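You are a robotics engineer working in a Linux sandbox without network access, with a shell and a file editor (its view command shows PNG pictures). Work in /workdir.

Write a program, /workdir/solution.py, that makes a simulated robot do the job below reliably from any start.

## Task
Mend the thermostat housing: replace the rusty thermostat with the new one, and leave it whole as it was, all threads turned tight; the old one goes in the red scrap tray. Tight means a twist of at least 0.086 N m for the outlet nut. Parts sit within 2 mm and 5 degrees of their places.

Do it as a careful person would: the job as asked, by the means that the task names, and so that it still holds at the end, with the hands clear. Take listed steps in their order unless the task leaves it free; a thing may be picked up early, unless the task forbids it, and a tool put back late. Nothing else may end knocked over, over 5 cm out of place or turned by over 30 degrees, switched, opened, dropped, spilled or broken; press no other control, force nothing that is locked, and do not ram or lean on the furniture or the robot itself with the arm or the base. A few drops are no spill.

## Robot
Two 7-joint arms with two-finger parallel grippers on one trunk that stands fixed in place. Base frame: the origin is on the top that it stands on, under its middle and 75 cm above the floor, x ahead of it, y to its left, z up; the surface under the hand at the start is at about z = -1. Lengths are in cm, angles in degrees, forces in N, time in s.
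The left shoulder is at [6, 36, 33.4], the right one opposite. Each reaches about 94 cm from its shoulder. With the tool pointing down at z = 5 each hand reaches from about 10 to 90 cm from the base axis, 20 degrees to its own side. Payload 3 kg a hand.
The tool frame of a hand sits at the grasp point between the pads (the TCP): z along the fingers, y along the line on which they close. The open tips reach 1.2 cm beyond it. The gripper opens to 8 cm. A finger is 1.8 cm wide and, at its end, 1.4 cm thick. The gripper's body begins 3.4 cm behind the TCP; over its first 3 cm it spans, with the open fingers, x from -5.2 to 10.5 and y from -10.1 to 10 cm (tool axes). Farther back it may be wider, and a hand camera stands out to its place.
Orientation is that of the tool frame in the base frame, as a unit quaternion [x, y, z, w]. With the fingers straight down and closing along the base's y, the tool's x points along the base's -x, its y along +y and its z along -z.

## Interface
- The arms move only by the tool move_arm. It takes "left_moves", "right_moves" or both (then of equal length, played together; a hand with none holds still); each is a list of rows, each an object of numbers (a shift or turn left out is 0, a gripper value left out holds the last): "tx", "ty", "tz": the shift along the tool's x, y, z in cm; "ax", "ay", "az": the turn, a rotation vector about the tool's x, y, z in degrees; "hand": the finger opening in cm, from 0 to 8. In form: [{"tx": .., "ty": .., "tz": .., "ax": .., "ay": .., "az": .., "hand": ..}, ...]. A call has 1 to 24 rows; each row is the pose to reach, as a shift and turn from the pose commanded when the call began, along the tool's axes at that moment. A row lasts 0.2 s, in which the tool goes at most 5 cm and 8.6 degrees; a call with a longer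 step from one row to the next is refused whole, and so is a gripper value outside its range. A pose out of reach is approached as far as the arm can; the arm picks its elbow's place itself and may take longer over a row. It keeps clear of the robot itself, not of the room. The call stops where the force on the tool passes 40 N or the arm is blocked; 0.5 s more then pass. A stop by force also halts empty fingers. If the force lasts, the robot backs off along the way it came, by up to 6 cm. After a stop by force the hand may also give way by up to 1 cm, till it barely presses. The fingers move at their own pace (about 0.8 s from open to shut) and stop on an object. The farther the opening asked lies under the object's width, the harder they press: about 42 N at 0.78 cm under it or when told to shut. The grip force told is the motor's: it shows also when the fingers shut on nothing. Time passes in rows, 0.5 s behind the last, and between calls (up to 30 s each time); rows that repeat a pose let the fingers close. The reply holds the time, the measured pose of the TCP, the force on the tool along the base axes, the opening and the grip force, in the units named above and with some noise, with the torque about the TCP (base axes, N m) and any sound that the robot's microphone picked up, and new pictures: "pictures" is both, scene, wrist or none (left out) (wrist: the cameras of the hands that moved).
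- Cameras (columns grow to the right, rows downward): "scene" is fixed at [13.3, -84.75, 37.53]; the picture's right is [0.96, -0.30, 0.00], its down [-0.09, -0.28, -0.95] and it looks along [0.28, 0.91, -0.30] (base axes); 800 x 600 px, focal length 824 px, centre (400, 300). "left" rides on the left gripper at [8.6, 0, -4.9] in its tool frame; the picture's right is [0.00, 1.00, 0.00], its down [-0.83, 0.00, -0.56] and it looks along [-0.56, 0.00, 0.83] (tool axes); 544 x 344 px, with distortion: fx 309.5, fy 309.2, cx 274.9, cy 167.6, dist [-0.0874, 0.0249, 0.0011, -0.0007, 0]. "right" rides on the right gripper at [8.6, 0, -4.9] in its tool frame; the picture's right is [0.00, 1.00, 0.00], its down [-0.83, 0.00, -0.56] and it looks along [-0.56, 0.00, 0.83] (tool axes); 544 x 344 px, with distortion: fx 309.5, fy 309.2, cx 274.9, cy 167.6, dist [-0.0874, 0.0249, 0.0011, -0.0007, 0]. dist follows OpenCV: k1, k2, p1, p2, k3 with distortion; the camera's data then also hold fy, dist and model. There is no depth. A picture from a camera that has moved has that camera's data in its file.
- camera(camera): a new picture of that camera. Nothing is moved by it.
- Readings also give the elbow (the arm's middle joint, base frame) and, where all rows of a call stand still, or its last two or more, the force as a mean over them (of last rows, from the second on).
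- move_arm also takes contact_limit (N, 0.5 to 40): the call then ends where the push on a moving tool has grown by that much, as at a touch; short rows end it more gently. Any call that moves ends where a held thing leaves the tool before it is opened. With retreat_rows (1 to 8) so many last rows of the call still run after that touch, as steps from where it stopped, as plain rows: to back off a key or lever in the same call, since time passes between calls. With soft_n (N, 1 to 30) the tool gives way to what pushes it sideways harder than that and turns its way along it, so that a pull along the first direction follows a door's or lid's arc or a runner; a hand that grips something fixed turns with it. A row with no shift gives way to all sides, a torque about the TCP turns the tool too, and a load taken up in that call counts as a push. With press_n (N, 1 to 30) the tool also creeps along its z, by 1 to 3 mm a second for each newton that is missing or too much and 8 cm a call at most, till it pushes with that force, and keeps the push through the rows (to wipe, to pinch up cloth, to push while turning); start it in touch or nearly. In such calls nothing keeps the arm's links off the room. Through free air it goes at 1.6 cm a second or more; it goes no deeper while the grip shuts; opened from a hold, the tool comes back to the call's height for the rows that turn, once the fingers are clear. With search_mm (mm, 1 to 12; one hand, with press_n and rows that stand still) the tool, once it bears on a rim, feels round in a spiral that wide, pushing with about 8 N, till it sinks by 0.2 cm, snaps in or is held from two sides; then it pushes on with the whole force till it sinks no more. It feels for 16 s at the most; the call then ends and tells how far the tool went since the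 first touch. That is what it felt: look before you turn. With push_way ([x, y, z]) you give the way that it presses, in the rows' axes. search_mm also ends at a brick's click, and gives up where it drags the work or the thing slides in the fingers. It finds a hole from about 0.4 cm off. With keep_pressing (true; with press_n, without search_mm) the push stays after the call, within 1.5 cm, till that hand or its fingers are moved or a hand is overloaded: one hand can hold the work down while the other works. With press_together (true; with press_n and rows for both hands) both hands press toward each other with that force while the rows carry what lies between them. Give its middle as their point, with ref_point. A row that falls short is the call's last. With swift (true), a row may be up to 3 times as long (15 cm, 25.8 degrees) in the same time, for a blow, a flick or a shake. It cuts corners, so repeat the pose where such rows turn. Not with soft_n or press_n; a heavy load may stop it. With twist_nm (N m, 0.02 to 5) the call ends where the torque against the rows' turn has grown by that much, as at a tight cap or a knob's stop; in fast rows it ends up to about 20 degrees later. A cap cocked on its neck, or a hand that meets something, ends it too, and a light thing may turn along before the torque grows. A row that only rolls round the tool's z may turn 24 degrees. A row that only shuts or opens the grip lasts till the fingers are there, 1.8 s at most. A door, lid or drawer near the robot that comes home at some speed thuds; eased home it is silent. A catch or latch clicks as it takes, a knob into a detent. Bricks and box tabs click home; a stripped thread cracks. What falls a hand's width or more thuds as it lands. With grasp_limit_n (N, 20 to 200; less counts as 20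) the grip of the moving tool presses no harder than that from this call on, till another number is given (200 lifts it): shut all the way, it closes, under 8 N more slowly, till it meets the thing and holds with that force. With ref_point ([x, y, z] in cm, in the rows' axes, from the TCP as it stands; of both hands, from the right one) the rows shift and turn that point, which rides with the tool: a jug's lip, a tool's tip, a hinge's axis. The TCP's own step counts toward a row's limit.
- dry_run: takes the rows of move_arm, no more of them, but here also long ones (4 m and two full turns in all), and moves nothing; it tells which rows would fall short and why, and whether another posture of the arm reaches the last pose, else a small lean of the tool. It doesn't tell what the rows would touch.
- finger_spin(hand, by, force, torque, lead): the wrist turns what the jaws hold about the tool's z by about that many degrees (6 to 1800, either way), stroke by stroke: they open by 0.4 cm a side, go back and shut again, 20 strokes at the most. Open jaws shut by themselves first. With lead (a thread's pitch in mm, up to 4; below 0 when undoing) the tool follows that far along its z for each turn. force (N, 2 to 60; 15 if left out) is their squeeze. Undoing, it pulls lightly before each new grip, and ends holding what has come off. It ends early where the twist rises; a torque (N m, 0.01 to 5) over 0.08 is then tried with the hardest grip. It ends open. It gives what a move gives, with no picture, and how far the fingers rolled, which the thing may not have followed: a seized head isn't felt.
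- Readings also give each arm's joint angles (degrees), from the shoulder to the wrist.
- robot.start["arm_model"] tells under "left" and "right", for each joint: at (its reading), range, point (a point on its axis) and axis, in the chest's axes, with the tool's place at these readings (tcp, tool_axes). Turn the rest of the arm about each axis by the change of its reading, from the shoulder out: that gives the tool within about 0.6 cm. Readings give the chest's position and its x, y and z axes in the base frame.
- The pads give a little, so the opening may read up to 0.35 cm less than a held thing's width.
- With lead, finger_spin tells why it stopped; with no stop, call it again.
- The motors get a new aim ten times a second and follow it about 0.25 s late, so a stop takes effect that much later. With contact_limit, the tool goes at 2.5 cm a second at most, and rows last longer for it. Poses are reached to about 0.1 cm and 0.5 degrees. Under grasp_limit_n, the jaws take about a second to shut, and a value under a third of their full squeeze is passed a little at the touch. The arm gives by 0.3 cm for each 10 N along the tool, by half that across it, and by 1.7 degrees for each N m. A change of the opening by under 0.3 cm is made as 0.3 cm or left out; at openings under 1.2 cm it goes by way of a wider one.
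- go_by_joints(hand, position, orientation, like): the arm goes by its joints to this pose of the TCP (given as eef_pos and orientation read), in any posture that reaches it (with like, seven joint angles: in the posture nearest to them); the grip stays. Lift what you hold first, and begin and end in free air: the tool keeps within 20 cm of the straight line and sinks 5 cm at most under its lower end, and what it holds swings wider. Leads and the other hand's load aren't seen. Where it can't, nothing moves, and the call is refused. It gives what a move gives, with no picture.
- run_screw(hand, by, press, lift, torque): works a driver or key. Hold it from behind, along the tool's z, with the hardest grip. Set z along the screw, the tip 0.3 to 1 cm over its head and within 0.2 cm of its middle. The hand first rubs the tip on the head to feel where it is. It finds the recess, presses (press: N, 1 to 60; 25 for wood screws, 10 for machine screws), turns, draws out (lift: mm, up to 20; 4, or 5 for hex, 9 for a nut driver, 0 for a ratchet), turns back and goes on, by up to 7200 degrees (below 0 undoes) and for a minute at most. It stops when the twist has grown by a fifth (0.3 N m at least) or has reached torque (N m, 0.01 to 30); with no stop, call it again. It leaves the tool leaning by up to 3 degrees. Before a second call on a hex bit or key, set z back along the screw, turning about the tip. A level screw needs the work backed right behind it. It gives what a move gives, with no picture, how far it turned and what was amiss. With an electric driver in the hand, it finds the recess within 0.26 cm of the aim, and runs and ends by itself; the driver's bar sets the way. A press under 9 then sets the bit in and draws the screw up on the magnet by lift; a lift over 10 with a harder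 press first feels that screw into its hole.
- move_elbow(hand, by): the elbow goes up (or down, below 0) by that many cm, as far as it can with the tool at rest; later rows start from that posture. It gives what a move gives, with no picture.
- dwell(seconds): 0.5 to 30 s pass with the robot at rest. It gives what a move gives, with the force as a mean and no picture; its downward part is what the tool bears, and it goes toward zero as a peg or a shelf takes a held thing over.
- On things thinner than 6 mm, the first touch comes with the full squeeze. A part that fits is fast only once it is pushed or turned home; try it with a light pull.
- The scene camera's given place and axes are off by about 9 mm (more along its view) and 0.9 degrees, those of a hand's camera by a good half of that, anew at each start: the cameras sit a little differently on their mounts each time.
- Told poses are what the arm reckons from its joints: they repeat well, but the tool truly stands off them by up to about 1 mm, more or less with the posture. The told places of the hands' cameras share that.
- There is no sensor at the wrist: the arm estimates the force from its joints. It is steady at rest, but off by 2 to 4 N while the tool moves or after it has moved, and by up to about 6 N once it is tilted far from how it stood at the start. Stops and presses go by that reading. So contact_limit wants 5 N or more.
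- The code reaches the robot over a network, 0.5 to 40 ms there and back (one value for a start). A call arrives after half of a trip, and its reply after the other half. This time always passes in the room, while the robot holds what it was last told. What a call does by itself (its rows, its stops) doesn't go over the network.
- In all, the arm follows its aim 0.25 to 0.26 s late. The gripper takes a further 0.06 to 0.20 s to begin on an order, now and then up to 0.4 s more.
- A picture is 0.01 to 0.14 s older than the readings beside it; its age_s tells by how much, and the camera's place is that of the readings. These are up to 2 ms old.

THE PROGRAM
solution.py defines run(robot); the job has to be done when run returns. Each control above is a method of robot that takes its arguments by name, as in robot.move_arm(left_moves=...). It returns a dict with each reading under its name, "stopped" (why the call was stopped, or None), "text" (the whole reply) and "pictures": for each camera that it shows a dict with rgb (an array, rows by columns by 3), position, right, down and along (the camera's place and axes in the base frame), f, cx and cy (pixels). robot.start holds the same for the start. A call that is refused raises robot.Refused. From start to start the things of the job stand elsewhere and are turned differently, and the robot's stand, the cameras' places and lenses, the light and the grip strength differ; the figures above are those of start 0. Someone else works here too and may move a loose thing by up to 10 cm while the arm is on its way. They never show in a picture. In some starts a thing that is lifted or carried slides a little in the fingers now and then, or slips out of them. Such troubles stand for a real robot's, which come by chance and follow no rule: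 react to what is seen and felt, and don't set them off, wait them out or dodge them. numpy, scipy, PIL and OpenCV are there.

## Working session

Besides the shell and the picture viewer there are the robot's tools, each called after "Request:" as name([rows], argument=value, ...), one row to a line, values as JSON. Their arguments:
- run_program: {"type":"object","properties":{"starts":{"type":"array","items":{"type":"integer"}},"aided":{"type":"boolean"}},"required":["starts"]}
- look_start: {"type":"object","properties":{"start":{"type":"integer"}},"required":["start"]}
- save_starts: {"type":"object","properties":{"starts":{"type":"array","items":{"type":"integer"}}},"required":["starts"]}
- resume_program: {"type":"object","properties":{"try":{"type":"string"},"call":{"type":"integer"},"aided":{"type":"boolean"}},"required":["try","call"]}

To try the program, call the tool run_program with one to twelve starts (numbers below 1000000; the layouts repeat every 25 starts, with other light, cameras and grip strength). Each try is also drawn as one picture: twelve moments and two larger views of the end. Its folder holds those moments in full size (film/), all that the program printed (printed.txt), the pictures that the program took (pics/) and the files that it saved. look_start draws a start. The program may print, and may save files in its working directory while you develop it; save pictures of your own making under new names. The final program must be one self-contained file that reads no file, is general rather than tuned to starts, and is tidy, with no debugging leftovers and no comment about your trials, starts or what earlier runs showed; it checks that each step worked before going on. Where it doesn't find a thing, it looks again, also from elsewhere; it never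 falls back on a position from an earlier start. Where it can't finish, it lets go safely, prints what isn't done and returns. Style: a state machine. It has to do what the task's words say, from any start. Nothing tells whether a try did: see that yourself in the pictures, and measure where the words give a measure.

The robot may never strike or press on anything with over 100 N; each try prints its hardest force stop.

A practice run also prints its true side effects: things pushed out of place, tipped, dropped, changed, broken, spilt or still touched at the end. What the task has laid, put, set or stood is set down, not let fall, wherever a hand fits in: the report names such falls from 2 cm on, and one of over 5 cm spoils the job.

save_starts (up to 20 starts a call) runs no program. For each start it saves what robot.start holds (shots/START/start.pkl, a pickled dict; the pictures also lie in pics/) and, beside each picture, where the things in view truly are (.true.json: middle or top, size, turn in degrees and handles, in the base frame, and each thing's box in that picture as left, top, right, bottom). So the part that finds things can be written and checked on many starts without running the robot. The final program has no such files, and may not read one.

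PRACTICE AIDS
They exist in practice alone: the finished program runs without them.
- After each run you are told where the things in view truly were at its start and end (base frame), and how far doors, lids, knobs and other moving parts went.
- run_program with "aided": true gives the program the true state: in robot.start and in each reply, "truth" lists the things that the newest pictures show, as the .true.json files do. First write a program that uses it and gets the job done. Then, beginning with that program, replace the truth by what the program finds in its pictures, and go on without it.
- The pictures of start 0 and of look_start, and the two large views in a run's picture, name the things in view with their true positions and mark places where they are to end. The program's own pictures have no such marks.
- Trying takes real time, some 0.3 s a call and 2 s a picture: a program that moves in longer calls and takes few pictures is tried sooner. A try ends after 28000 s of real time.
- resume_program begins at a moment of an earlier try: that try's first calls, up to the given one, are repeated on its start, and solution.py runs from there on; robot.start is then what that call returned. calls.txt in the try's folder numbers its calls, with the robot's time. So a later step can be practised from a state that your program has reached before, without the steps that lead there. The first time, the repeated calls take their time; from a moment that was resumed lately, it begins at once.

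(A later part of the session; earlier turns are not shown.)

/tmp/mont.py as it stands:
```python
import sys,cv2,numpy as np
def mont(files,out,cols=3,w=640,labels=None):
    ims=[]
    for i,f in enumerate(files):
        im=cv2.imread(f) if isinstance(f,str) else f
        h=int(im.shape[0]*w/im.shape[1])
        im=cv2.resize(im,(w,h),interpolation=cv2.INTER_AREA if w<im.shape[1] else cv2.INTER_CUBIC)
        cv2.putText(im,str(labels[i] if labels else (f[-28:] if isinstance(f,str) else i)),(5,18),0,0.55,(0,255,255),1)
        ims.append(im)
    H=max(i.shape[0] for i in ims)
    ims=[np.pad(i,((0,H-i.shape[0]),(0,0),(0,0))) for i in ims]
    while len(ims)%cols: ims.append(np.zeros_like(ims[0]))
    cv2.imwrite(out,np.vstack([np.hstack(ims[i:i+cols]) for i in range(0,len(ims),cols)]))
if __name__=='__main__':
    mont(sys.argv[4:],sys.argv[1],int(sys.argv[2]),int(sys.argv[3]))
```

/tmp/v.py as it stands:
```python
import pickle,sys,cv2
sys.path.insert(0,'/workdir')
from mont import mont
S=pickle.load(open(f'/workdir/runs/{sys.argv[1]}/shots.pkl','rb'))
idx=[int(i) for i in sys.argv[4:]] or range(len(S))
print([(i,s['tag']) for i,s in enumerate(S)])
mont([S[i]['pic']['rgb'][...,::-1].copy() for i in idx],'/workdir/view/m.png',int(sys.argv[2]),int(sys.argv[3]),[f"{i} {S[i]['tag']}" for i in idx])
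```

```bash
cd /workdir && cat src/g_bench.py
```

```text
# ---------------------------------------------------------------- getting about and finding things

READY = np.array([60, -22, 0, 135, 0, 67, 0.0])
ASIDE = np.array([-90, 0, 0, 110, 0, 70, 0.0])
HUB = np.array([26.0, 0.0, 24.0])
TABLE_CELLS = np.stack(np.meshgrid(np.arange(0.0, 56), np.arange(-60.0, 61), indexing='ij'), -1)
# What a way costs: beginning it afresh, changing arms for it, a way that is hard to go, and one that cannot be gone.
FRESH_START, CHANGE_OF_ARMS, AWKWARD, HOPELESS = 5.0, 12.0, 20.0, 100.0


def routes(start, tasks, heights):
    """Ways from a pose through each task's poses: up, across straight or by the hub, turning either way, and down."""
    options = []
    short_turn = wrap(tasks[:, 0, 3] - start[3])
    for turn in (short_turn, short_turn - np.copysign(360, short_turn)):
        work = tasks.copy()
        work[..., 3] += (start[3] + turn - tasks[:, 0, 3])[:, None]
        first = np.tile(start, (len(tasks), 1, 1))
        straight = np.linspace(first[:, 0], work[:, 0], 5, axis=1)
        straight[..., 2] = np.maximum(straight[..., 2], heights[:, None])
        detour = straight[:, [0, 0, 2, 4, 4]]
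        detour[:, 1:4, :3] = HUB
        options += [np.concatenate([first, across, work], 1) for across in (straight, detour)]
    return np.stack(options)


def shortfall(margins, least, wanted):
    """The cost of the narrowest margin along each way."""
    margin = margins.min(1)
    return HOPELESS * (margin < least) + AWKWARD * np.clip((wanted - margin) / (wanted - least), 0, 2) ** 2


def view_tasks(place, yaws, heights):
    """Poses from which the hand camera shows a place."""
    return np.array([[[*(place[:2] - heading(yaw) * (slope * (height + 5) - 8.6)), place[2] + height, yaw, 0]]
                     for height in heights for slope in (0.6, 0.85) for yaw in yaws])


class Bench:
    """The things on the table, and the arms that move among them."""

    def __init__(self, robot, things):
        self.robot, self.things = robot, list(things)
        self.arms = [Arm(robot, side) for side in SIDES]
        self.arm = None
        self.table, self.bare = -0.5, None
        self.held, self.hold = None, None

    def other(self, arm):
        return self.arms[1 - self.arms.index(arm)]

    def host(self, part):
        """The thing that bears a part, or the part itself."""
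        return next((thing for thing in self.things if part in thing.parts), part)

    def frame(self, part):
        host = self.host(part)
        return part.frame if host is part else host.frame @ host.parts[part]

    def around(self, thing):
        return [other for other in [*self.things, self.held] if other not in (thing, None)]

    def crossing_heights(self, start, ends):
        """How high the tool has to go so that it and its load pass over what may stand near each straight way."""
        hang, reach = 1.5, 20.0
        if self.held:
            hang = self.arm.position[2] - carried(self.arm.frame @ self.hold, self.held.corners)[:, 2].min()
        ways = np.linspace(start[:3], ends[:, :3], 12) * (1, 1, 0) + (0, 0, self.table)
        tops = [(thing.distance(ways).min(0) < reach) * (thing.top - self.table)
                for thing in self.things if thing.top < self.table + 15]
        return self.table + np.max(tops, 0) + hang + 1.0

    def rate(self, arm, tasks, opening=3.0, spare=None, afresh=True):
        """The best way for an arm through each task, and what it costs. The spare thing is meant to be touched."""
        joints, others = (READY, ASIDE) if afresh else (arm.joints, self.other(arm).joints)
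        start = pose_of(link_frames(READY, arm.side)[7]) if afresh else arm.pose
        options = routes(start, tasks, self.crossing_heights(start, tasks[:, 0]))
        ways = options.reshape(-1, *options.shape[2:])
        poses = np.linspace(ways[:, :-1], ways[:, 1:], 5, axis=2)[:, :, 1:].reshape(len(ways), -1, 5)
        track, short = roll_out(joints, poses, arm.side)
        poses, track, short = poses[:, 3:], track[:, 3:], short[:, 3:]
        own, centres = self_clearance(track, arm.side, others)
        fingers = np.array([(0, side * (opening / 2 + y), z) for side in (-1, 1) for y, z in ((0.6, 0), (1.3, -2))])
        tips = poses[:, :, None, :3] + np.einsum('...ij,nj->...ni', tool_axes(poses), fingers)
        room = (centres[..., 2] - ARM_BALLS[:, 4]).min(-1) - self.table
        centres, radii = np.concatenate([centres, tips], 2), np.r_[ARM_BALLS[:, 4], [1.3] * len(fingers)]
        for thing in self.things:
            if thing is not spare:
                room = np.minimum(room, (thing.distance(centres) - radii).min(-1))
        play = np.minimum(track - JOINT_LOW, JOINT_HIGH - track).min(-1)
        costs = (shortfall(own, 0.8, 6) + shortfall(room, 0.3, 3) + shortfall(play, 1.5, 12)
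                 + HOPELESS * (short.max(1) > 1) + (abs(np.diff(ways, axis=1)).sum(1) * (2, 2, 2, 1, 2)).sum(1) / 100)
        costs = costs.reshape(len(options), -1)
        return costs.min(0), options[costs.argmin(0), range(len(tasks))]

    def approach(self, tasks, opening=None, spare=None, extra=lambda arm: 0.0):
        """Bring a hand above the first pose of the easiest task. Returns which task that is."""
        @cache
        def rated(arm, afresh):
            costs, ways = self.rate(arm, tasks, opening or self.arm.gap + 1, spare, afresh)
            return costs + extra(arm), ways

        options = [(self.arm, False, 0), (self.arm, True, FRESH_START)]
        options += [] if self.held else [(self.other(self.arm), True, CHANGE_OF_ARMS)]
        if rated(self.arm, False)[0].min() > FRESH_START:
            options.sort(key=lambda option: rated(*option[:2])[0].min() + option[2])
        for arm, afresh, _ in options[:1] + [option for option in options[1:] if option[1]]:
            costs, ways = rated(arm, afresh)
            if afresh and costs.min() < HOPELESS:
                self.take_up(arm)
            for index in np.argsort(costs)[:12]:
                if costs[index] < HOPELESS and arm.reaches(ways[index][1:]):
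                    arm.move(ways[index][1], step=2.5)
                    arm.move(*ways[index][2:6], opening=None if self.held else opening)
                    return index
        raise Trouble('no hand gets there')

    def withdraw(self):
        """Lift the working hand clear of everything, into the posture from which it begins."""
        arm = self.arm
        ready = pose_of(link_frames(READY, arm.side)[7])
        _, (way,) = self.rate(arm, np.array([[ready]]), afresh=False)
        arm.move(way[1], step=2.5)
        arm.play(subdivide(way[1:], 4.0, 7.5))
        if not arm.take_posture(READY):
            raise Trouble(f'the {arm.side} arm cannot withdraw')

    def take_up(self, arm):
        """Let this arm work, with the other one out of its way."""
        if self.arm:
            self.withdraw()
        if arm is not self.arm and not (self.other(arm).take_posture(ASIDE) and arm.take_posture(READY)):
            raise Trouble('the arms cannot change places')
        self.arm = arm

    def look(self, arm=None):
        arm = arm or self.arm
        other = self.other(arm)
        body = MAST_CAPSULES + placed_capsules(arm.joints, arm.side, 3) + placed_capsules(other.joints, other.side)
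        picture = Picture(self.robot.camera(camera=arm.side)['pictures'][arm.side], arm, body)
        if self.held:
            self.held.frame = arm.frame @ self.hold
            for solid in self.held.solids:
                picture.hide(carried(self.held.frame, solid.corners))
        return picture

    def sees(self, thing, picture):
        """Bring a thing's frame up to date from a picture. Returns whether the picture shows it."""
        before, others = thing.frame, self.around(thing)
        if align([picture], thing, others, (0.7, 0.7, 0, 0, 0, 5)) > 0.45:
            return True
        frames = [frame_at(before[:3, 3], yaw) @ frame_at(-before[:3, 3]) @ before
                  for yaw in np.arange(0, thing.period, 10) - thing.period // 20 * 10]
        if spot([picture], thing, frames, (13, 13), others, count=4) > 0.25:
            if align([picture], thing, others, (0.7, 0.7, 0, 0, 0, 5)) > 0.5:
                return True
        thing.frame = before
        return False

    def find(self, thing):
        """Look for a thing, from elsewhere if need be. Returns whether it was in view, where it was thought to be."""
        before = thing.place
        if self.sees(thing, self.look()):
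            return np.linalg.norm(thing.place - before) < 1.5
        for height, yaw in ((24, 130), (32, 60), (32, 200)):
            self.approach(view_tasks(before, -self.arm.sign * (yaw + np.arange(-40, 41, 20)), (height, height + 8)))
            if self.sees(thing, self.look()):
                return False
        raise Trouble(f'the {thing.name} is not to be seen')

    def calibrate(self, thing):
        """Measure the camera's mount and the table's height from views all round a thing."""
        arm, pictures, places = self.arm, [], []
        for yaw, opening in ((50, 7.0), (130, 4.0), (210, 1.5)):
            yaws = -arm.sign * (yaw + np.arange(-20, 21, 20))
            tasks = view_tasks(thing.place + (0, 0, 4), yaws, (10, 14, 20, 28))
            self.approach(tasks, opening, thing, lambda other: tasks[:, 0, 2] - 13 + HOPELESS * (other is not arm))
            arm.jaws(opening)
            pictures.append(self.look())
            if not self.sees(thing, pictures[-1]):
                raise Trouble(f'the {thing.name} is not where it was')
            places.append(thing.place)
        if np.ptp(places, axis=0).max() > 1.5:
            raise Trouble(f'the {thing.name} has been moved')
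        if align(pictures, thing, self.around(thing), (1, 1, 1, 0, 0, 5), True, (10, 6, 4, 3, 2, 2)) < 0.45:
            raise Trouble('the views do not agree')
        self.set_table(thing.place[2], self.around(thing))

    def set_table(self, height, things):
        for thing in things:
            thing.frame = frame_at((0, 0, height - self.table)) @ thing.frame
        self.table = height

    def map_table(self, pictures):
        """Note how much bare table top there is round each of its cells, but for the things that stand on it."""
        cells = np.dstack([TABLE_CELLS, np.full(TABLE_CELLS.shape[:2], self.table)])
        bare = np.any([plan_view([picture], cells, ['table'])[0] > 0.5 for picture in pictures]
                      + [thing.distance(cells) < 1.5 for thing in self.things if thing.grip], 0)
        self.bare = ndimage.distance_transform_edt(np.pad(ndimage.binary_closing(bare), 1))[1:-1, 1:-1]

    def free_places(self, thing, margin, near, count):
        """Places apart from each other where a thing can stand on the table, the nearest first."""
        cells = np.dstack([TABLE_CELLS, np.full(TABLE_CELLS.shape[:2], self.table)])
        room = np.min([self.bare] + [other.distance(cells) for other in self.things if other is not thing], 0)
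        cells, places = cells[room > thing.radius + margin], []
        while len(cells) and len(places) < count:
            places.append(cells[np.linalg.norm(cells[:, :2] - near[:2], axis=1).argmin()])
            cells = cells[np.linalg.norm(cells - places[-1], axis=1) > 3]
        if not places:
            raise Trouble(f'there is no room for the {thing.name}')
        return places
```

```bash
cd /workdir && cat src/h_hand.py src/i_job.py
```

```text
# ---------------------------------------------------------------- handling things

def swept(pose, sweep):
    """The task of taking a pose and turning by the sweep to both sides."""
    return [pose, turned(pose, -sweep), turned(pose, sweep)] if sweep else [pose]


def grasp_pose(part, frame, yaw, tilt=0.0):
    """The pose that grasps a part which stands in this frame."""
    height = frame[2, 3] + part.grip.tips + abs(heading(tilt)) @ (1.2, 0.9)
    return np.array([*frame[:2, 3], height, bearing(frame[:, 0]) + yaw, tilt])


def spin_nut(arm, flats, pitch=PITCH):
    """Turn the nut between the open jaws by so many flats (above 0: undo), in strokes of 30 degrees to each side."""
    poses, openings, middle, way = [], [], arm.pose, np.sign(flats)
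    for _ in range(abs(flats)):
        poses += [turned(middle, way * angle) for angle in (10, -10, -30)]
        for angle in (-30, -10, 10, 30, 30):
            poses.append(turned(raised(middle, way * pitch * (angle + 30) / 360), way * angle))
        openings += [NUT_SLACK] * 3 + [NUT_PINCH] * 4 + [NUT_SLACK]
        middle = raised(middle, way * pitch / 6)
    stopped = arm.play(poses + [turned(middle, way * 15), middle], openings, grasp_limit_n=200)
    if stopped:
        raise Trouble(f'the nut cannot be turned: {stopped}')


def wrench_nut(arm, first, last):
    """One firm stroke between two angles that also holds the housing down. Returns whether the nut stuck fast."""
    middle = arm.pose
    arm.move(turned(middle, first), opening=NUT_SLACK)
    gap = arm.jaws(0, limit=25)
    arm.move(raised(arm.pose, -0.5), step=0.17)
    for pose in subdivide([arm.pose, turned(arm.pose, last - first)], 1, 7.5):
        arm.move(pose)
        stuck = arm.gap > gap + 0.035
        if stuck and last < first:
            break
    arm.move(raised(arm.pose, 0.5))
    arm.jaws(NUT_SLACK)
    arm.move(raised(middle, PITCH * (last - first) / 360))
    return stuck


class Fitter(Bench):
    """Picks things up and puts them down."""

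    def reach(self, part, grips, sweep=0, extra=lambda arm: 0.0):
        """Put the open jaws round a part, in the easiest of the grips (yaw, tilt)."""
        host = self.host(part)
        for _ in range(4):
            tasks = np.array([swept(grasp_pose(part, self.frame(part), *grip), sweep) for grip in grips])
            index = self.approach(tasks, part.grip.opening, host, extra)
            grip = grips[index]
            above = part.corners[:, 2].max() - part.grip.tips + 0.5
            if self.find(host):
                self.arm.move(raised(grasp_pose(part, self.frame(part), *grip), above), step=1.5)
                if self.find(host):
                    pose = grasp_pose(part, self.frame(part), *grip)
                    self.arm.settle(raised(pose, above), 0.08)
                    self.arm.move(pose, step=0.4, contact_limit=14)
                    self.arm.settle(pose, 0.06)
                    return index
        raise Trouble(f'the {part.name} does not stay in one place')

    def grasp(self, part):
        """Shut the jaws on a part; they draw it to their middle."""
        arm, host = self.arm, self.host(part)
        if abs(arm.jaws(0) - part.grip.width) > 0.25:
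            raise Trouble(f'the jaws missed the {part.name}')
        self.held, self.hold = part, np.linalg.inv(arm.frame) @ self.frame(part)
        self.hold[1, 3] = 0
        if host is part:
            self.things.remove(part)
        else:
            host.bear({other: frame for other, frame in host.parts.items() if other is not part})

    def let_go(self, host=None, frame=None):
        """The held part now stands by itself, or on a host in a frame relative to it."""
        part, self.held = self.held, None
        part.frame = self.arm.frame @ self.hold
        if host:
            host.bear({**host.parts, part: frame})
        else:
            self.things.append(part)

    def check_hold(self):
        """See that the part is still in the jaws, and how it lies there."""
        arm, part = self.arm, self.held
        if arm.gap < part.grip.width - 0.35:
            self.let_go()
            part.frame = frame_at((*part.place[:2], self.table))
            raise Trouble(f'the {part.name} has slipped out of the fingers')
        picture = self.look()
        expected = part.frame
        share = align([picture], part, [], (0.2, 0.2, 0.2, 4, 4, 2))
        part.frame = expected
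        return picture

    def lift(self, height):
        self.arm.play(subdivide([self.arm.pose, raised(self.arm.pose, height)], 0.6, 7.5))
        self.check_hold()

    def carrying_pose(self, frame):
        """The tool pose that brings the held part into a frame."""
        return pose_of(frame @ np.linalg.inv(self.hold))

    def fetch(self, part, goals=(), host=None, upright=False, clearance=1.0):
        """Pick a part up, if possible in a grip that also gets it to one of the goal frames on a host.

        Returns whether it does. Upright: the tool may not be tilted at the goal.
        """
        yaws, tilts = np.arange(0, 360, 20), [0, -15, 15, 30, 42] if self.host(part) is part else [0]
        grips = np.array([(yaw, tilt) for tilt in tilts for yaw in yaws])

        @cache
        def onward(arm):
            costs = np.zeros(len(grips))
            if goals:
                tasks = np.array([[grasp_pose(part, goal, *grip)] for goal in goals for grip in grips])
                costs = self.rate(arm, tasks, spare=host)[0].reshape(len(goals), -1).min(0)
            if part.period == ROUND:
                costs = np.repeat(costs.reshape(len(tilts), -1).min(1), len(yaws))
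            return np.minimum(costs + HOPELESS * upright * (grips[:, 1] != 0), 2 * AWKWARD)

        index = self.reach(part, grips, extra=lambda arm: onward(arm) + abs(grips[:, 1]) / 5)
        self.grasp(part)
        self.lift(clearance)
        return onward(self.arm)[index] < 2 * AWKWARD

    def set_down(self, frame, host=None):
        """Lower the held part till it stands in a frame right under the hand, and let go of it."""
        arm, part = self.arm, self.held
        arm.move(raised(self.carrying_pose(frame), 1.0), step=1.5)
        self.check_hold()
        arm.move(raised(self.carrying_pose(frame), -0.2), step=0.2)
        self.let_go(host, host and np.linalg.inv(host.frame) @ frame)
        part.frame = frame
        self.release(part)
        if not host:
            self.find(part)

    def release(self, part):
        self.arm.move(raised(self.arm.pose, 0.15))
        self.arm.jaws(part.grip.opening)
        self.arm.move(raised(self.arm.pose, 3.5), step=1.0)

    def park(self, sweep=0.0):
        """Set the held part down on a free piece of the table."""
        part = self.held
        places = self.free_places(part, 3.0 if sweep else 1.5, (self.arm.position + HUB) / 2, 24)
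        frames = [frame_at(place, yaw) for place in places for yaw in np.arange(0, 360, 60) + part.yaw]
        poses = [self.carrying_pose(frame) for frame in frames]
        tasks = np.array([swept(pose, sweep) for pose in poses])
        self.set_down(frames[self.approach(tasks, part.grip.opening)])

    def insert(self, host, seats, depth, tolerance, sweep=0.0):
        """Push the held part home into one of the seats on a host. Returns the seat."""
        arm, part = self.arm, self.held
        for attempt in range(10):
            poses = [self.carrying_pose(host.frame @ seat) for seat in seats]
            if attempt == 0 or np.linalg.norm(poses[0][:2] - arm.position[:2]) > 1.5:
                seat = seats[self.approach(np.array([swept(pose, sweep) for pose in poses]), spare=host)]
                self.check_hold()
                if not self.find(host):
                    continue
            arm.move(raised(self.carrying_pose(host.frame @ seat), depth + 0.4), step=1.0)
            self.check_hold()
            if self.find(host):
                pose = self.carrying_pose(host.frame @ seat)
                arm.settle(raised(pose, depth + 0.15), tolerance)
                for height in {max(depth - 0.5, 0): 0, 0: 0}:
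                    arm.move(raised(pose, height - 0.1), step=0.15)
                    if arm.position[2] > pose[2] + height + 0.15:
                        break
                else:
                    return seat
                arm.move(raised(pose, depth + 0.4), step=0.4)
        raise Trouble(f'the {part.name} does not go into its place')


# ---------------------------------------------------------------- the job

class State(Enum):
    SURVEY = auto()
    CALIBRATE = auto()
    MAKE_ROOM = auto()
    UNDO_NUT = auto()
    REMOVE_OUTLET = auto()
    SCRAP_OLD = auto()
    FIT_NEW = auto()
    FIT_OUTLET = auto()
    FIT_NUT = auto()
    TIGHTEN_NUT = auto()
    PUT_BACK = auto()
    INSPECT = auto()
    DONE = auto()


# Rounds of views for the left hand; the right hand takes their mirror images.
SURVEY_VIEWS = [[(36, 30, 42, -60, 0), (36, 30, 42, -120, 0), (36, 30, 42, -180, 0)],
                [(36, 24, 42, -155, -22), (36, 24, 42, -30, -22)],
                [(36, 40, 42, 0, 0), (36, 40, 42, 40, -15)]]


class Job:
    """The state machine: each state's method does one step and returns the next state."""

    def __init__(self, robot):
        thermostat_grip = Grip(3.15, 1.97, 3.6)
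        self.housing = Thing('housing', HOUSING, grip=Grip(8.8, 3.26, 5.0))
        self.outlet = Thing('outlet', OUTLET, period=120, grip=Grip(3.6, 3.26, 5.0))
        self.nuts = [Thing('nut', NUT, period=60, grip=Grip(0.3, 1.27, 2.2)) for _ in STUDS]
        self.old = Thing('rusty thermostat', thermostat_solids('rust', 'black'), period=ROUND, grip=thermostat_grip)
        self.new = Thing('new thermostat', thermostat_solids('grey', 'plain'), period=ROUND, grip=thermostat_grip)
        self.tray = Thing('scrap tray', TRAY, period=180)
        self.leaflet = Thing('leaflet', LEAFLET)
        self.seats = {nut: frame_at((*stud, NUT_SEAT), bearing(-stud)) for nut, stud in zip(self.nuts, STUDS)}
        self.seats[self.outlet] = frame_at((0, 0, OUTLET_SEAT))
        self.seats[self.old] = frame_at((0, 0, THERMOSTAT_SEAT))
        self.housing.bear(dict(self.seats))
        self.bench = Fitter(robot, [self.housing, self.tray, self.leaflet, self.new])
        self.home = None
        self.tight = set()

    def survey(self):
        bench, pictures, missing = self.bench, [], list(self.bench.things)
        for views in SURVEY_VIEWS:
            for arm in bench.arms:
                arm.move([*arm.pose[:2], 42, *arm.pose[3:]], opening=8)
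                for view in views:
                    arm.move(np.multiply(view, (1, arm.sign, 1, arm.sign, 1)))
                    pictures.append(bench.look(arm))
                seat_camera([picture for picture in pictures if picture.arm is arm])
            for thing in list(missing):
                frames = [frame_at((18, 0, bench.table), yaw) for yaw in range(0, thing.period, 10)]
                found = [other for other in bench.things if other not in missing]
                if spot(pictures, thing, frames, (40, 60), found, count=16) > 0.22:
                    missing.remove(thing)
            if not missing:
                bench.table = self.housing.place[2]
                for thing in bench.things:
                    thing.frame = frame_at((*thing.place[:2], bench.table), thing.yaw)
                bench.map_table(pictures)
                return State.CALIBRATE
        raise Trouble('not found: ' + ', '.join(thing.name for thing in missing))

    def nut_costs(self, arm, frames):
        """What it costs this arm to turn the hardest nut, with the housing in each of the frames."""
        tasks = [swept(grasp_pose(nut, frame @ self.seats[nut], yaw), 38)
                 for frame in frames for nut in self.nuts for yaw in (0, 180)]
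        return self.bench.rate(arm, np.array(tasks), spare=self.housing)[0].reshape(-1, 3, 2).min(2).max(1)

    def calibrate(self):
        bench = self.bench
        bench.take_up(max(bench.arms, key=lambda arm: -arm.sign * self.housing.place[1]))
        bench.calibrate(self.housing)
        return State.MAKE_ROOM

    def make_room(self):
        """Where the hand has no room to turn the nuts, set the housing down in the open."""
        bench, housing = self.bench, self.housing
        if self.nut_costs(bench.arm, [housing.frame])[0] > AWKWARD:
            places = bench.free_places(housing, 0.0, (housing.place + HUB) / 2, 30)
            frames = [frame_at(place, housing.yaw) for place in places]
            costs = self.nut_costs(bench.arm, frames) + np.linalg.norm(places - housing.place, axis=1) / 5
            goal = frames[costs.argmin()]
            bench.fetch(housing, [goal], housing)
            if self.home is None:
                self.home = frame_at((*housing.place[:2], bench.table), housing.yaw)
            bench.approach(np.array([[bench.carrying_pose(goal)]]))
            bench.set_down(goal)
        return State.UNDO_NUT

    def undo_nut(self):
        bench, housing = self.bench, self.housing
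        nut = next((nut for nut in self.nuts if nut in housing.parts), None)
        if not nut:
            return State.REMOVE_OUTLET
        bench.reach(nut, [(0, 0), (180, 0)], 38, lambda arm: np.array([0, 4]))
        arm = bench.arm
        wrench_nut(arm, 0, 30)
        spin_nut(arm, 6 * THREAD_TURNS + 1)
        for _ in range(18):
            middle = arm.pose
            arm.move(turned(middle, -30))
            arm.jaws(0)
            arm.move(turned(middle, 8))
            bearing_down = arm.force[2]
            arm.move(raised(arm.pose, 0.35), step=0.12)
            if arm.force[2] > bearing_down - 3.5:
                break
            arm.move(turned(middle, 8), turned(middle, 30), step=0.12)
            arm.jaws(NUT_SLACK)
            arm.move(raised(middle, PITCH / 6))
        else:
            raise Trouble('a nut does not come off')
        arm.move(turned(middle, 8), step=0.12)
        bench.grasp(nut)
        bench.hold = NUT_IN_JAWS
        stud = within(housing.frame, arm.position) if bench.sees(housing, bench.look()) else self.seats[nut][:, 3]
        self.seats[nut] = frame_at((*stud[:2], NUT_SEAT), middle[3] - housing.yaw)
        bench.lift(1.0)
        bench.park(32)
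        return State.UNDO_NUT

    def remove_outlet(self):
        if self.outlet in self.housing.parts:
            self.bench.fetch(self.outlet, clearance=4.0)
            self.bench.park()
        return State.SCRAP_OLD

    def bring(self, thermostat, seats, host, clearance):
        """Take a thermostat in a grip that gets it to a seat on a host, by way of the table if need be."""
        for _ in range(3):
            goals = [host.frame @ seat for seat in seats]
            if self.bench.fetch(thermostat, goals, host, host is self.housing, clearance):
                return [seat @ frame_at(0, yaw) for seat in seats for yaw in range(0, 360, 20)]
            self.bench.park()
        raise Trouble(f'no grip gets the {thermostat.name} to the {host.name}')

    def scrap_old(self):
        bench, tray = self.bench, self.tray
        seats = self.bring(self.old, [frame_at((x, 0, TRAY_FLOOR)) for x in (0, -2.5, 2.5)], tray, 6.8)
        for _ in range(4):
            tasks = np.array([[bench.carrying_pose(tray.frame @ seat)] for seat in seats])
            seat = seats[bench.approach(tasks, spare=tray)]
            if bench.find(tray):
                bench.set_down(tray.frame @ seat)
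                return State.FIT_NEW
        raise Trouble('the scrap tray does not stay in one place')

    def fit(self, part, seats, depth):
        self.bench.let_go(self.housing, self.bench.insert(self.housing, seats, depth, 0.05))
        self.bench.release(part)

    def fit_new(self):
        seats = self.bring(self.new, [self.seats[self.old]], self.housing, 1.0)
        self.fit(self.new, seats, 0.45)
        return State.FIT_OUTLET

    def fit_outlet(self):
        seat = self.seats[self.outlet]
        self.bench.fetch(self.outlet, [self.housing.frame @ seat], self.housing)
        self.fit(self.outlet, [seat], STUD_TOP - OUTLET_SEAT)
        return State.FIT_NUT

    def fit_nut(self):
        bench, housing = self.bench, self.housing
        nut = next((nut for nut in self.nuts if nut not in housing.parts), None)
        if not nut:
            return State.PUT_BACK
        bench.reach(nut, [(yaw, 0) for yaw in range(30, 360, 60)], 30)
        arm = bench.arm
        spin_nut(arm, -3, 0)
        arm.move(turned(arm.pose, 30))
        bench.grasp(nut)
        bench.hold = NUT_IN_JAWS
        bench.lift(1.0)
        bench.insert(housing, [self.seats[nut] @ frame_at((0, 0, PITCH * THREAD_TURNS), 8)], 0.4, 0.03, 38)
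        bench.let_go(housing, self.seats[nut])
        middle = turned(raised(arm.pose, 0.1), -8)
        arm.move(turned(middle, -30))
        arm.jaws(NUT_SLACK)
        arm.move(middle)
        spin_nut(arm, 3 - 6 * THREAD_TURNS)
        for _ in range(12):
            if wrench_nut(arm, 30, -30):
                self.tight.add(nut)
                arm.move(raised(arm.pose, 3.5), step=1.0)
                return State.FIT_NUT
        raise Trouble('a nut does not get tight')

    def put_back(self):
        bench = self.bench
        if self.home is not None:
            bench.fetch(self.housing, [self.home], self.housing)
            bench.approach(np.array([[bench.carrying_pose(self.home)]]))
            bench.set_down(self.home)
        return State.INSPECT

    def inspect(self):
        self.bench.withdraw()
        return State.DONE

    def work(self, state):
        while state is not State.DONE:
            try:
                state = getattr(self, state.name.lower())()
            except Trouble as trouble:
                print('Not done:', state.name, trouble)
                return


def run(robot):
    Job(robot).work(State.SURVEY)
```

```bash
cd /workdir && cat dev/log.py dev/off.py dev/v.py; cat /tmp/t5.py
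```

```text
# ================================================================ development layer
import pickle, time, os, traceback, functools
cv2.setNumThreads(1)
np.set_printoptions(precision=2, suppress=True, linewidth=220)
RESUME = None
class Proxy:
    def __init__(s, robot): s.r, s.start, s.Refused, s.n, s.clock, s.truth = robot, robot.start, robot.Refused, 0, 0, []
    def __getattr__(s, name):
        def call(**kw):
            s.n += 1
            rep = getattr(s.r, name)(**kw)
            s.clock = rep.get('clock', s.clock)
            if rep.get('truth'): s.truth = rep['truth']
            if name in ('move_arm', 'go_by_joints'):
                ex = ' | '.join(l for l in rep['text'].split('\n') if not l.startswith(('clock', 'left', 'right', 'chest')))
                if rep['stopped'] or 'sound' in ex.lower() or 'hear' in ex.lower(): say('!!', name, ex[:300])
            if name == 'dry_run' and 'fall short' in rep['text']: say('dry:', rep['text'][:160].replace('\n', ' '))
            return rep
        return call
P = None; DEPTH = 0; LOOKS = []
def say(*a): print(f'{P.n:4d} {P.clock:6.0f}', ' ' * DEPTH, *[round(float(x), 2) if isinstance(x, float) else x for x in a], flush=True)
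NAMES = {'housing': 'thermostat housing', 'outlet': 'water outlet', 'nut': 'outlet nut', 'scrap tray': 'red scrap tray'}
def truth_of(thing, frame=None):
    frame = thing.frame if frame is None else frame
    T = [np.array([*t.get('centre', t.get('top')), t['yaw'], t.get('tilt', 0)]) for t in P.truth if t['name'] == NAMES.get(thing.name, thing.name)]
    if not T: return ''
    t = min(T, key=lambda t: np.linalg.norm(t[:3] - frame[:3, 3]))
    mid = {'housing': (-.63, -.43, 4.2), 'outlet': (1.25, 0, 3), 'nut': (0, 0, .55), 'scrap tray': (0, 0, 1.5), 'leaflet': (9.65, 0, 13.25)}.get(thing.name, (0, 0, 2.08))
    return f'err {carried(frame, np.array(mid)) - t[:3]} {wrap(bearing(frame[:, 0]) - t[3] - 90, thing.period):.1f} tilt {t[4]:.0f}'
def trace(cls, name, after=None, before=None):
    f = getattr(cls, name) if cls else globals()[name]
    @functools.wraps(f)
    def g(*a, **k):
        global DEPTH
        if before: say(name, *before(*a, **k))
        DEPTH += 1
        try: r = f(*a, **k)
        except Trouble as e:
            if not getattr(e, 'told', 0): e.told = 1; say('TROUBLE in', name, e)
            raise
        finally: DEPTH -= 1
        if after:
            out = after(r, *a, **k)
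            if out is not None: say(name, *out)
        return r
    if cls: setattr(cls, name, g)
    else: globals()[name] = g
LAST = {}
def _al(r, pics, thing, *a, **k): LAST['share'], LAST['frame'] = r, thing.frame
trace(None, 'align', _al)
trace(None, 'spot', lambda r, p, t, *a, **k: (t.name, r, t.place, t.yaw, t.lean, truth_of(t)))
trace(None, 'seat_camera', lambda r, p: (p[0].arm.side, p[0].arm.mount[:3]))
def _look(r, b, *a):
    LOOKS.append(dict(n=P.n, side=r.arm.side, frame=r.arm.frame, gap=r.arm.gap, mount=r.arm.mount, colour=r.arm.table_colour, truth=P.truth, joints=[x.joints for x in b.arms],
                      things=[(t.name, t.frame, [(q.name, f) for q, f in t.parts.items()]) for t in b.around(None)], held=bool(b.held)))
trace(Bench, 'look', _look)
trace(Bench, 'sees', lambda r, b, t, p: (t.name, r, LAST['share'], t.place, t.yaw, truth_of(t)))
def _rate(r, b, arm, *a, **k): LAST.setdefault('cost', []).append(f'{arm.side[0]}{r[0].min():.0f}')
trace(Bench, 'rate', _rate)
trace(Bench, 'approach', lambda r, b, tasks, *a, **k: (b.arm.side, b.arm.pose, 'cost', *LAST.pop('cost'), 'q', b.arm.joints.round()))
trace(Bench, 'take_up', before=lambda b, arm: (arm.side,))
trace(Bench, 'calibrate', lambda r, b, t: (LAST['share'], b.arm.mount[:3], np.degrees(b.arm.mount[3:]), t.place, truth_of(t)))
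trace(Arm, 'settle', lambda r, a, pose, tol: (a.position - pose[:3], wrap(pose_of(a.frame) - pose)[3:], 'F', a.force))
trace(Fitter, 'grasp', lambda r, b, part: (part.name, b.arm.gap, b.arm.reply[b.arm.side + '_grasp_force'], b.hold[:3, 3], 'F', b.arm.force))
def _hold(r, b):
    f = np.linalg.inv(b.arm.frame) @ LAST['frame']
    return (b.held.name, LAST['share'], 'gap', b.arm.gap, 'fit', f[:3, 3], Rotation.from_matrix(f[:3, :3] @ b.hold[:3, :3].T).as_rotvec(degrees=True).round(1), 'hold', b.hold[:3, 3], truth_of(b.held))
trace(Fitter, 'check_hold', _hold)
def _move(r, a, *path, **k):
    if k.get('step', 9) <= 0.2: return (a.position - a.pose[:3], 'F', a.force, a.gap)
trace(Arm, 'move', _move)
def _play(r, a, poses, openings=None, **k):
    if len(poses) == 1 and openings is None: LAST.setdefault('steps', []).append(f'{a.gap:.2f}/{a.twist:.2f}')
trace(Arm, 'play', _play)
def _pt(r, arm, a, b):
    n = Thing('nut', NUT, arm.frame @ NUT_IN_JAWS, 60)
    return (b - a, r, *LAST.pop('steps', [])[-9:], truth_of(n))
trace(None, 'wrench_nut', _pt, lambda *a: [LAST.pop('steps', 0) and ''])
class Saver(pickle.Pickler):
    def persistent_id(s, o): return 'robot' if o is P else o.__name__ if isinstance(o, type) and globals().get(o.__name__) is o and o.__name__ != 'Counter' else None
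class Loader(pickle.Unpickler):
    def persistent_load(s, i): return P if i == 'robot' else globals()[i]
def _state(state):
    def before(job):
        with open(f'ck{P.n}.pkl', 'wb') as f: Saver(f).dump((job, state.name))
        pickle.dump(LOOKS, open('looks.pkl', 'wb'))
        return ('=========', f'cpu {time.process_time():.0f}')
    return before
for _s in State:
    if hasattr(Job, _s.name.lower()): trace(Job, _s.name.lower(), before=_state(_s))
_run = run
def run(robot):
    global P
    P = Proxy(robot)
    try:
        if RESUME:
            P.n = RESUME[1]
            job, name = Loader(open(f'/workdir/runs/{RESUME[0]}/ck{RESUME[1]}.pkl', 'rb')).load()
            job.work(State[name])
        else: _run(P)
    except Exception: print(traceback.format_exc()[-1500:])
    pickle.dump(LOOKS, open('looks.pkl', 'wb'))
    say('END')
_print = print
def print(*a, flush=False):
    with open('log.txt', 'a') as f: _print(*a, file=f)
    if not flush: _print(*a)
import pickle, sys, time, glob, json
sys.path.insert(0,'/workdir')
from mont import mont
for _f in sorted(glob.glob('/workdir/src/*.py')): exec(compile(open(_f).read(),_f,'exec'))
np.set_printoptions(precision=2,suppress=True,linewidth=200)
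class FakeRobot:
    class Refused(Exception): pass
    def __init__(s):
        s.start={'stopped':None}
        for side in SIDES:
            T=link_frames(READY,side)[7]
            s.start.update({side+'_eef_pos':T[:3,3],side+'_orientation':Rotation.from_matrix(T[:3,:3]).as_quat(),side+'_joint angles':READY,side+'_finger_gap':8,side+'_wrist_force':[0,0,0],side+'_ft_torque':[0,0,0]})
def run_dir(run): return sorted(glob.glob(f'/workdir/runs/{run}'))[-1]
def looks(run): return pickle.load(open(run_dir(run)+'/looks.pkl','rb'))
def fresh(name):
    J=Job(FakeRobot()); t=next(t for t in [J.housing,J.outlet,J.old,J.new,J.tray,J.leaflet,*J.nuts] if t.name==name); t.bear({}); return t
def look(run,n):
    L=looks(run); k=int(np.argmin([abs(l['n']-n) for l in L])); l=L[k]; f=sorted((f for f in glob.glob(run_dir(run)+'/pics/*.png') if '/000_' not in f),key=lambda f:int(f.split('/')[-1].split('_')[0]))[k][:-4]
    shot=json.load(open(f+'.json')); shot['rgb']=cv2.imread(f+'.png')[...,::-1]
    arm=Arm(FakeRobot(),l['side']); arm.frame,arm.gap,arm.mount,arm.table_colour=l['frame'],l['gap'],l['mount'],l['colour']
    body=MAST_CAPSULES+[c for q,s in zip(l['joints'],SIDES) for c in placed_capsules(q,s,3 if s==l['side'] else 7)]
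    T=[]
    for name,fr,parts in l['things']:
        t=fresh(name); t.frame=fr; t.bear({fresh(a):b for a,b in parts})
        if fr is not None: T.append(t)
    return Picture(shot,arm,body),T,l
class Loader(pickle.Unpickler):
    def persistent_load(s,i): return FakeRobot() if i=='robot' else globals()[i]
def ck(run,n): return Loader(open(f'{run_dir(run)}/ck{n}.pkl','rb')).load()[0]
COL=dict(table=(160,80,20),grey=(170,170,170),black=(20,20,20),brass=(0,220,255),rust=(20,70,140),green=(0,200,0),red=(0,0,220))
def classes(p): return np.uint8(sum(p.odds[k][...,None]*np.array(COL[k]) for k in COL))
def draw(p,things,k=1.5,reach=3):
    im=cv2.resize(np.uint8(np.clip((p.rgb[...,::-1]/255)**0.8*255,0,255)),None,fx=k,fy=k,interpolation=cv2.INTER_CUBIC)
    A=[*things,p.fingers]
    for t in A:
        pts,st,pa=p.outline(t,[o for o in A if o is not t],4.0)
        if len(pts):
            m,s=p.edges(pts,st,pa,reach)
            for u,mi,si in zip(p.pixels(pts),m,s):
                cv2.circle(im,tuple(np.int32(np.round(((u+.5)*k-.5)*8))),10 if k>1.5 else 6,(0,255,0) if si>.15 and abs(mi)<1.2 else (0,0,255) if si>.15 else (255,0,255),-1,cv2.LINE_AA,3)
    return im
# v.py cols width run:n[c|r] ...
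exec(open('/workdir/dev/off.py').read())
ims=[];lab=[]
for a in sys.argv[3:]:
    if ':' in a: run,a=a.split(':')
    p,T,l=look(run,int(a.rstrip('cr'))); lab.append(f"{run[4:]} {l['n']}")
    ims.append(classes(p) if a[-1]=='c' else np.uint8(p.rgb[...,::-1]).copy() if a[-1]=='r' else draw(p,T,int(sys.argv[2])/544))
    if a[-1]=='c': print(l['n'],l['colour'],p.arm.table_colour)
mont(ims,'/workdir/view/m.png',int(sys.argv[1]),int(sys.argv[2]),lab)
exec(open('/workdir/dev/off.py').read())
np.set_printoptions(precision=0)
L=json.load(open('/workdir/dev/layouts.json'))
X={'13':(-10,3.3,180),'23':(-12.8,-8.8,174),'57':(-10.8,4.2,178)}
for k,v in L.items():
    J=Job(FakeRobot()); b=J.bench; b.table=-.6; z=-.6
    J.housing.frame=frame_at((*v['c'],z),v['yaw']+90); J.new.frame=frame_at((*v['new'],z))
    t=v['tray'] or {'22':[15,15,-90],'24':[20,25,-90]}[k]; J.tray.frame=frame_at((*t[:2],z),t[2])
    if v['leaf']: l=v['leaf']; J.leaflet.frame=frame_at((*(l[:2]-9.65*heading(l[2]+90)),z),l[2]+90)
    else: J.leaflet.frame=frame_at((*X[k][:2],z),X[k][2])
    o=f'{k:3s} nuts '+' '.join(f'{J.nut_costs(a,[J.housing.frame])[0]:4.0f}' for a in b.arms)
    J.housing.bear({})
    for name,frames,host in (('new',[J.new.frame],J.new),('tray',[J.tray.frame@frame_at((x,0,.4)) for x in (0,-2.5,2.5)],J.tray),('h',[J.housing.frame@J.seats[J.old]],J.housing)):
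        o+=' | '+name
        for a in b.arms:
            tilts=(0,) if name=='h' else (0,-15,15,30,42)
            c=b.rate(a,np.array([[grasp_pose(J.new,f,y,t)] for t in tilts for f in frames for y in range(0,360,20)]),3.6,host)[0].reshape(len(tilts),-1).min(1)
            o+=' '+a.side[0]+' '.join(f'{x:2.0f}' if x<100 else ' -' for x in c)
    print(o)
```

```bash
cd /workdir && cat runs/021_start15/log.txt | cut -c1-260 | tail -50; cat runs/021_start15/calls.txt | tail -8; ls runs/021_start15
```

```text
 165    370  undo_nut ========= cpu 15
 168    374   approach left [ 22.8  -19.83  13.43 -91.95   0.  ] cost l3 l3 r229 q [ 49.  24.  25. 120. -16.  39.  -8.]
 169    374   sees housing True 0.89 [ 23.   -14.82  -0.27] 28.05 err [-0.05  0.01  0.03] 0.1 tilt 0
 171    376   sees housing True 0.88 [ 23.02 -14.87  -0.27] 28.0 err [-0.03 -0.04  0.03] 0.0 tilt 0
 173    377   settle [ 0.   -0.04  0.02] [-0.27 -0.  ] F [ 2.8 -1.2  1.4]
 179    382   settle [-0.01 -0.02 -0.06] [-0.27  0.08] F [1.6 0.  0.7]
 179    382   wrench_nut 
 182    386    move [0.01 0.01 0.43] F [1.  4.  9.3] 1.26
 189    392   wrench_nut 30 False 1.26/0.11 1.26/0.06 1.26/0.20 1.26/0.17 1.26/0.12 err [ 0.05 -0.02 -0.02] 29.6 tilt 0
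 206    501   move [-0.02  0.05 -0.06] F [2.4 0.  0.9] 1.23
 207    502   move [-0.02  0.02 -0.03] F [1.8 0.4 1.1] 1.23
 208    503   grasp nut 1.23 41.7 [-0.03  0.    2.24] F [1.8 0.4 1. ]
 209    503   sees housing True 0.85 [ 22.99 -14.9   -0.27] 28.08 err [0.04 0.02 0.03] 0.1 tilt 0
 211    504   check_hold nut 0.52 gap 1.23 fit [-0.03  0.04  1.46] [ 0.4 -0.1  0. ] hold [0.  0.  1.5] err [ 0.01  0.07 -0.01] -0.2 tilt 0
 214    512   approach left [ 31.     7.    13.43 -24.16   0.  ] cost l9 l9 q [ 24.  -5.  26. 159.   5.  25.  21.]
 216    514   check_hold nut 0.97 gap 1.23 fit [-0.09  0.    1.47] [-0.8  2.4  0. ] hold [0.  0.  1.5] err [-0.11 -0.01  0.01] -0.6 tilt 0
 217    516   move [0.08 0.01 0.18] F [ 1.7 -0.3  3.1] 1.23
 221    518   sees nut True 0.92 [31.19  6.99 -0.27] -24.07 err [-0.01 -0.01 -0.02] -0.1 tilt 0
 221    518  undo_nut ========= cpu 18
 221    518  remove_outlet ========= cpu 18
 224    522   approach left [ 22.99 -14.9   13.43 -31.92   0.  ] cost l1 q [ 38.  19.  32. 130. -18.  36.  52.]
 225    522   sees housing True 0.93 [ 23.03 -14.88  -0.27] 27.67 err [0.07 0.04 0.03] -0.3 tilt 0
 227    523   sees housing True 0.87 [ 22.95 -14.92  -0.27] 28.05 err [-0.01  0.    0.03] 0.0 tilt 0
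 228    524   settle [ 0.   -0.04 -0.02] [-0.21 -0.16] F [ 2.2 -0.8  0. ]
 230    527   settle [ 0.03 -0.02 -0.06] [-0.21 -0.16] F [ 1.6 -0.9  1.6]
 231    528   grasp outlet 3.25 42.4 [0.04 0.   4.74] F [ 1.7 -0.8  1.6]
 233    530   check_hold outlet 0.92 gap 3.25 fit [0.06 0.02 4.75] [ 0.2  0.4 -0. ] hold [0.04 0.   4.74] err [-0.   -0.01  0.05] -0.1 tilt 0
 236    535   approach left [ 39.02  15.96  13.78 -32.27  -0.05] cost l1 q [ 12.  -5.  20. 159.   3.  26.  -3.]
 238    537   check_hold outlet 0.8 gap 3.25 fit [0.04 0.02 4.76] [-0.1  0.2 -0.1] hold [0.04 0.   4.74] err [-0.    0.01  0.04] -0.1 tilt 0
 239    539   move [ 0.09 -0.03  0.2 ] F [2.3 0.7 2. ] 3.25
 243    542   sees outlet True 0.88 [39.09 15.98 -0.27] 28.25 err [-0.01 -0.03  0.03] 0.2 tilt 0
 243    542  scrap_old ========= cpu 19
 246    546   approach left [ 22.95 -14.92  10.53 -31.95   0.  ] cost l1 l5 l1 r227 r1 q [ 41.  23.  29. 129. -22.  32.  55.]
 247    546   sees housing True 0.77 [ 22.85 -14.93  -0.27] 28.19 err [-0.1  -0.    0.03] 0.2 tilt 0
 249    548   sees housing True 0.66 [ 22.99 -14.95  -0.27] 27.88 err [ 0.04 -0.02  0.03] -0.1 tilt 0
 250    548   settle [-0.01 -0.   -0.03] [-0.04 -0.05] F [ 2.  -0.4  1.8]
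 252    550   settle [-0.01 -0.03  0.01] [-0.04 -0.05] F [ 0.5 -0.4  1.9]
 253    552   grasp rusty thermostat 1.99 42.0 [0.02 0.   4.36] F [ 0.6 -0.4  2.1]
 255    555   check_hold rusty thermostat 0.71 gap 1.99 fit [0.04 0.05 4.29] [-0.8 -0.1  0. ] hold [0.02 0.   4.36] err [-0.02 -0.01 -0.01] -0.1 tilt 0
 258    558   approach left [ 20.39   4.98  13.39 -22.35  -0.16] cost l4 q [ 36. -12.  33. 166.  15.  24.  32.]
 259    558   sees scrap tray True 0.7 [20.62  7.23 -0.27] 77.84 err [-0.48  0.03  0.03] 89.8 tilt 0
 261    560   check_hold rusty thermostat 0.54 gap 1.99 fit [0.04 0.03 4.3 ] [-0.4 -0.  -0.1] hold [0.02 0.   4.36] err [0.01 0.02 0.03] -0.3 tilt 0
 262    562   move [0.03 0.03 0.17] F [1.7 0.5 6.2] 1.99
 266    565   sees rusty thermostat True 0.46 [20.14  4.85  0.13] 37.99 err [0.04 0.05 0.01] -0.0 tilt 0
 266    565  fit_new ========= cpu 21
 266    565    take_up right
 271    580     !! go_by_joints the right wrist leant on something, up to 91 N | hardest press of base, trunk or arm so far: 32 N | stops so far: 1 | stopped (right hand): the arm was blocked; the commanded pose is now the measured one
 271    580     TROUBLE in take_up the arms cannot change places
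Not done: FIT_NEW the arms cannot change places
 271    580  END
264 563.2 s move_arm
265 564.8 s move_arm
266 564.8 s camera
267 568.2 s move_arm
268 570.5 s move_arm
269 572.0 s go_by_joints
270 576.8 s go_by_joints
271 579.5 s go_by_joints
calls.txt
ck0.pkl
ck113.pkl
ck14.pkl
ck165.pkl
ck221.pkl
ck243.pkl
ck266.pkl
ck32.pkl
ck60.pkl
film
film.png
log.txt
looks.pkl
pics
printed.txt
solution.py
```

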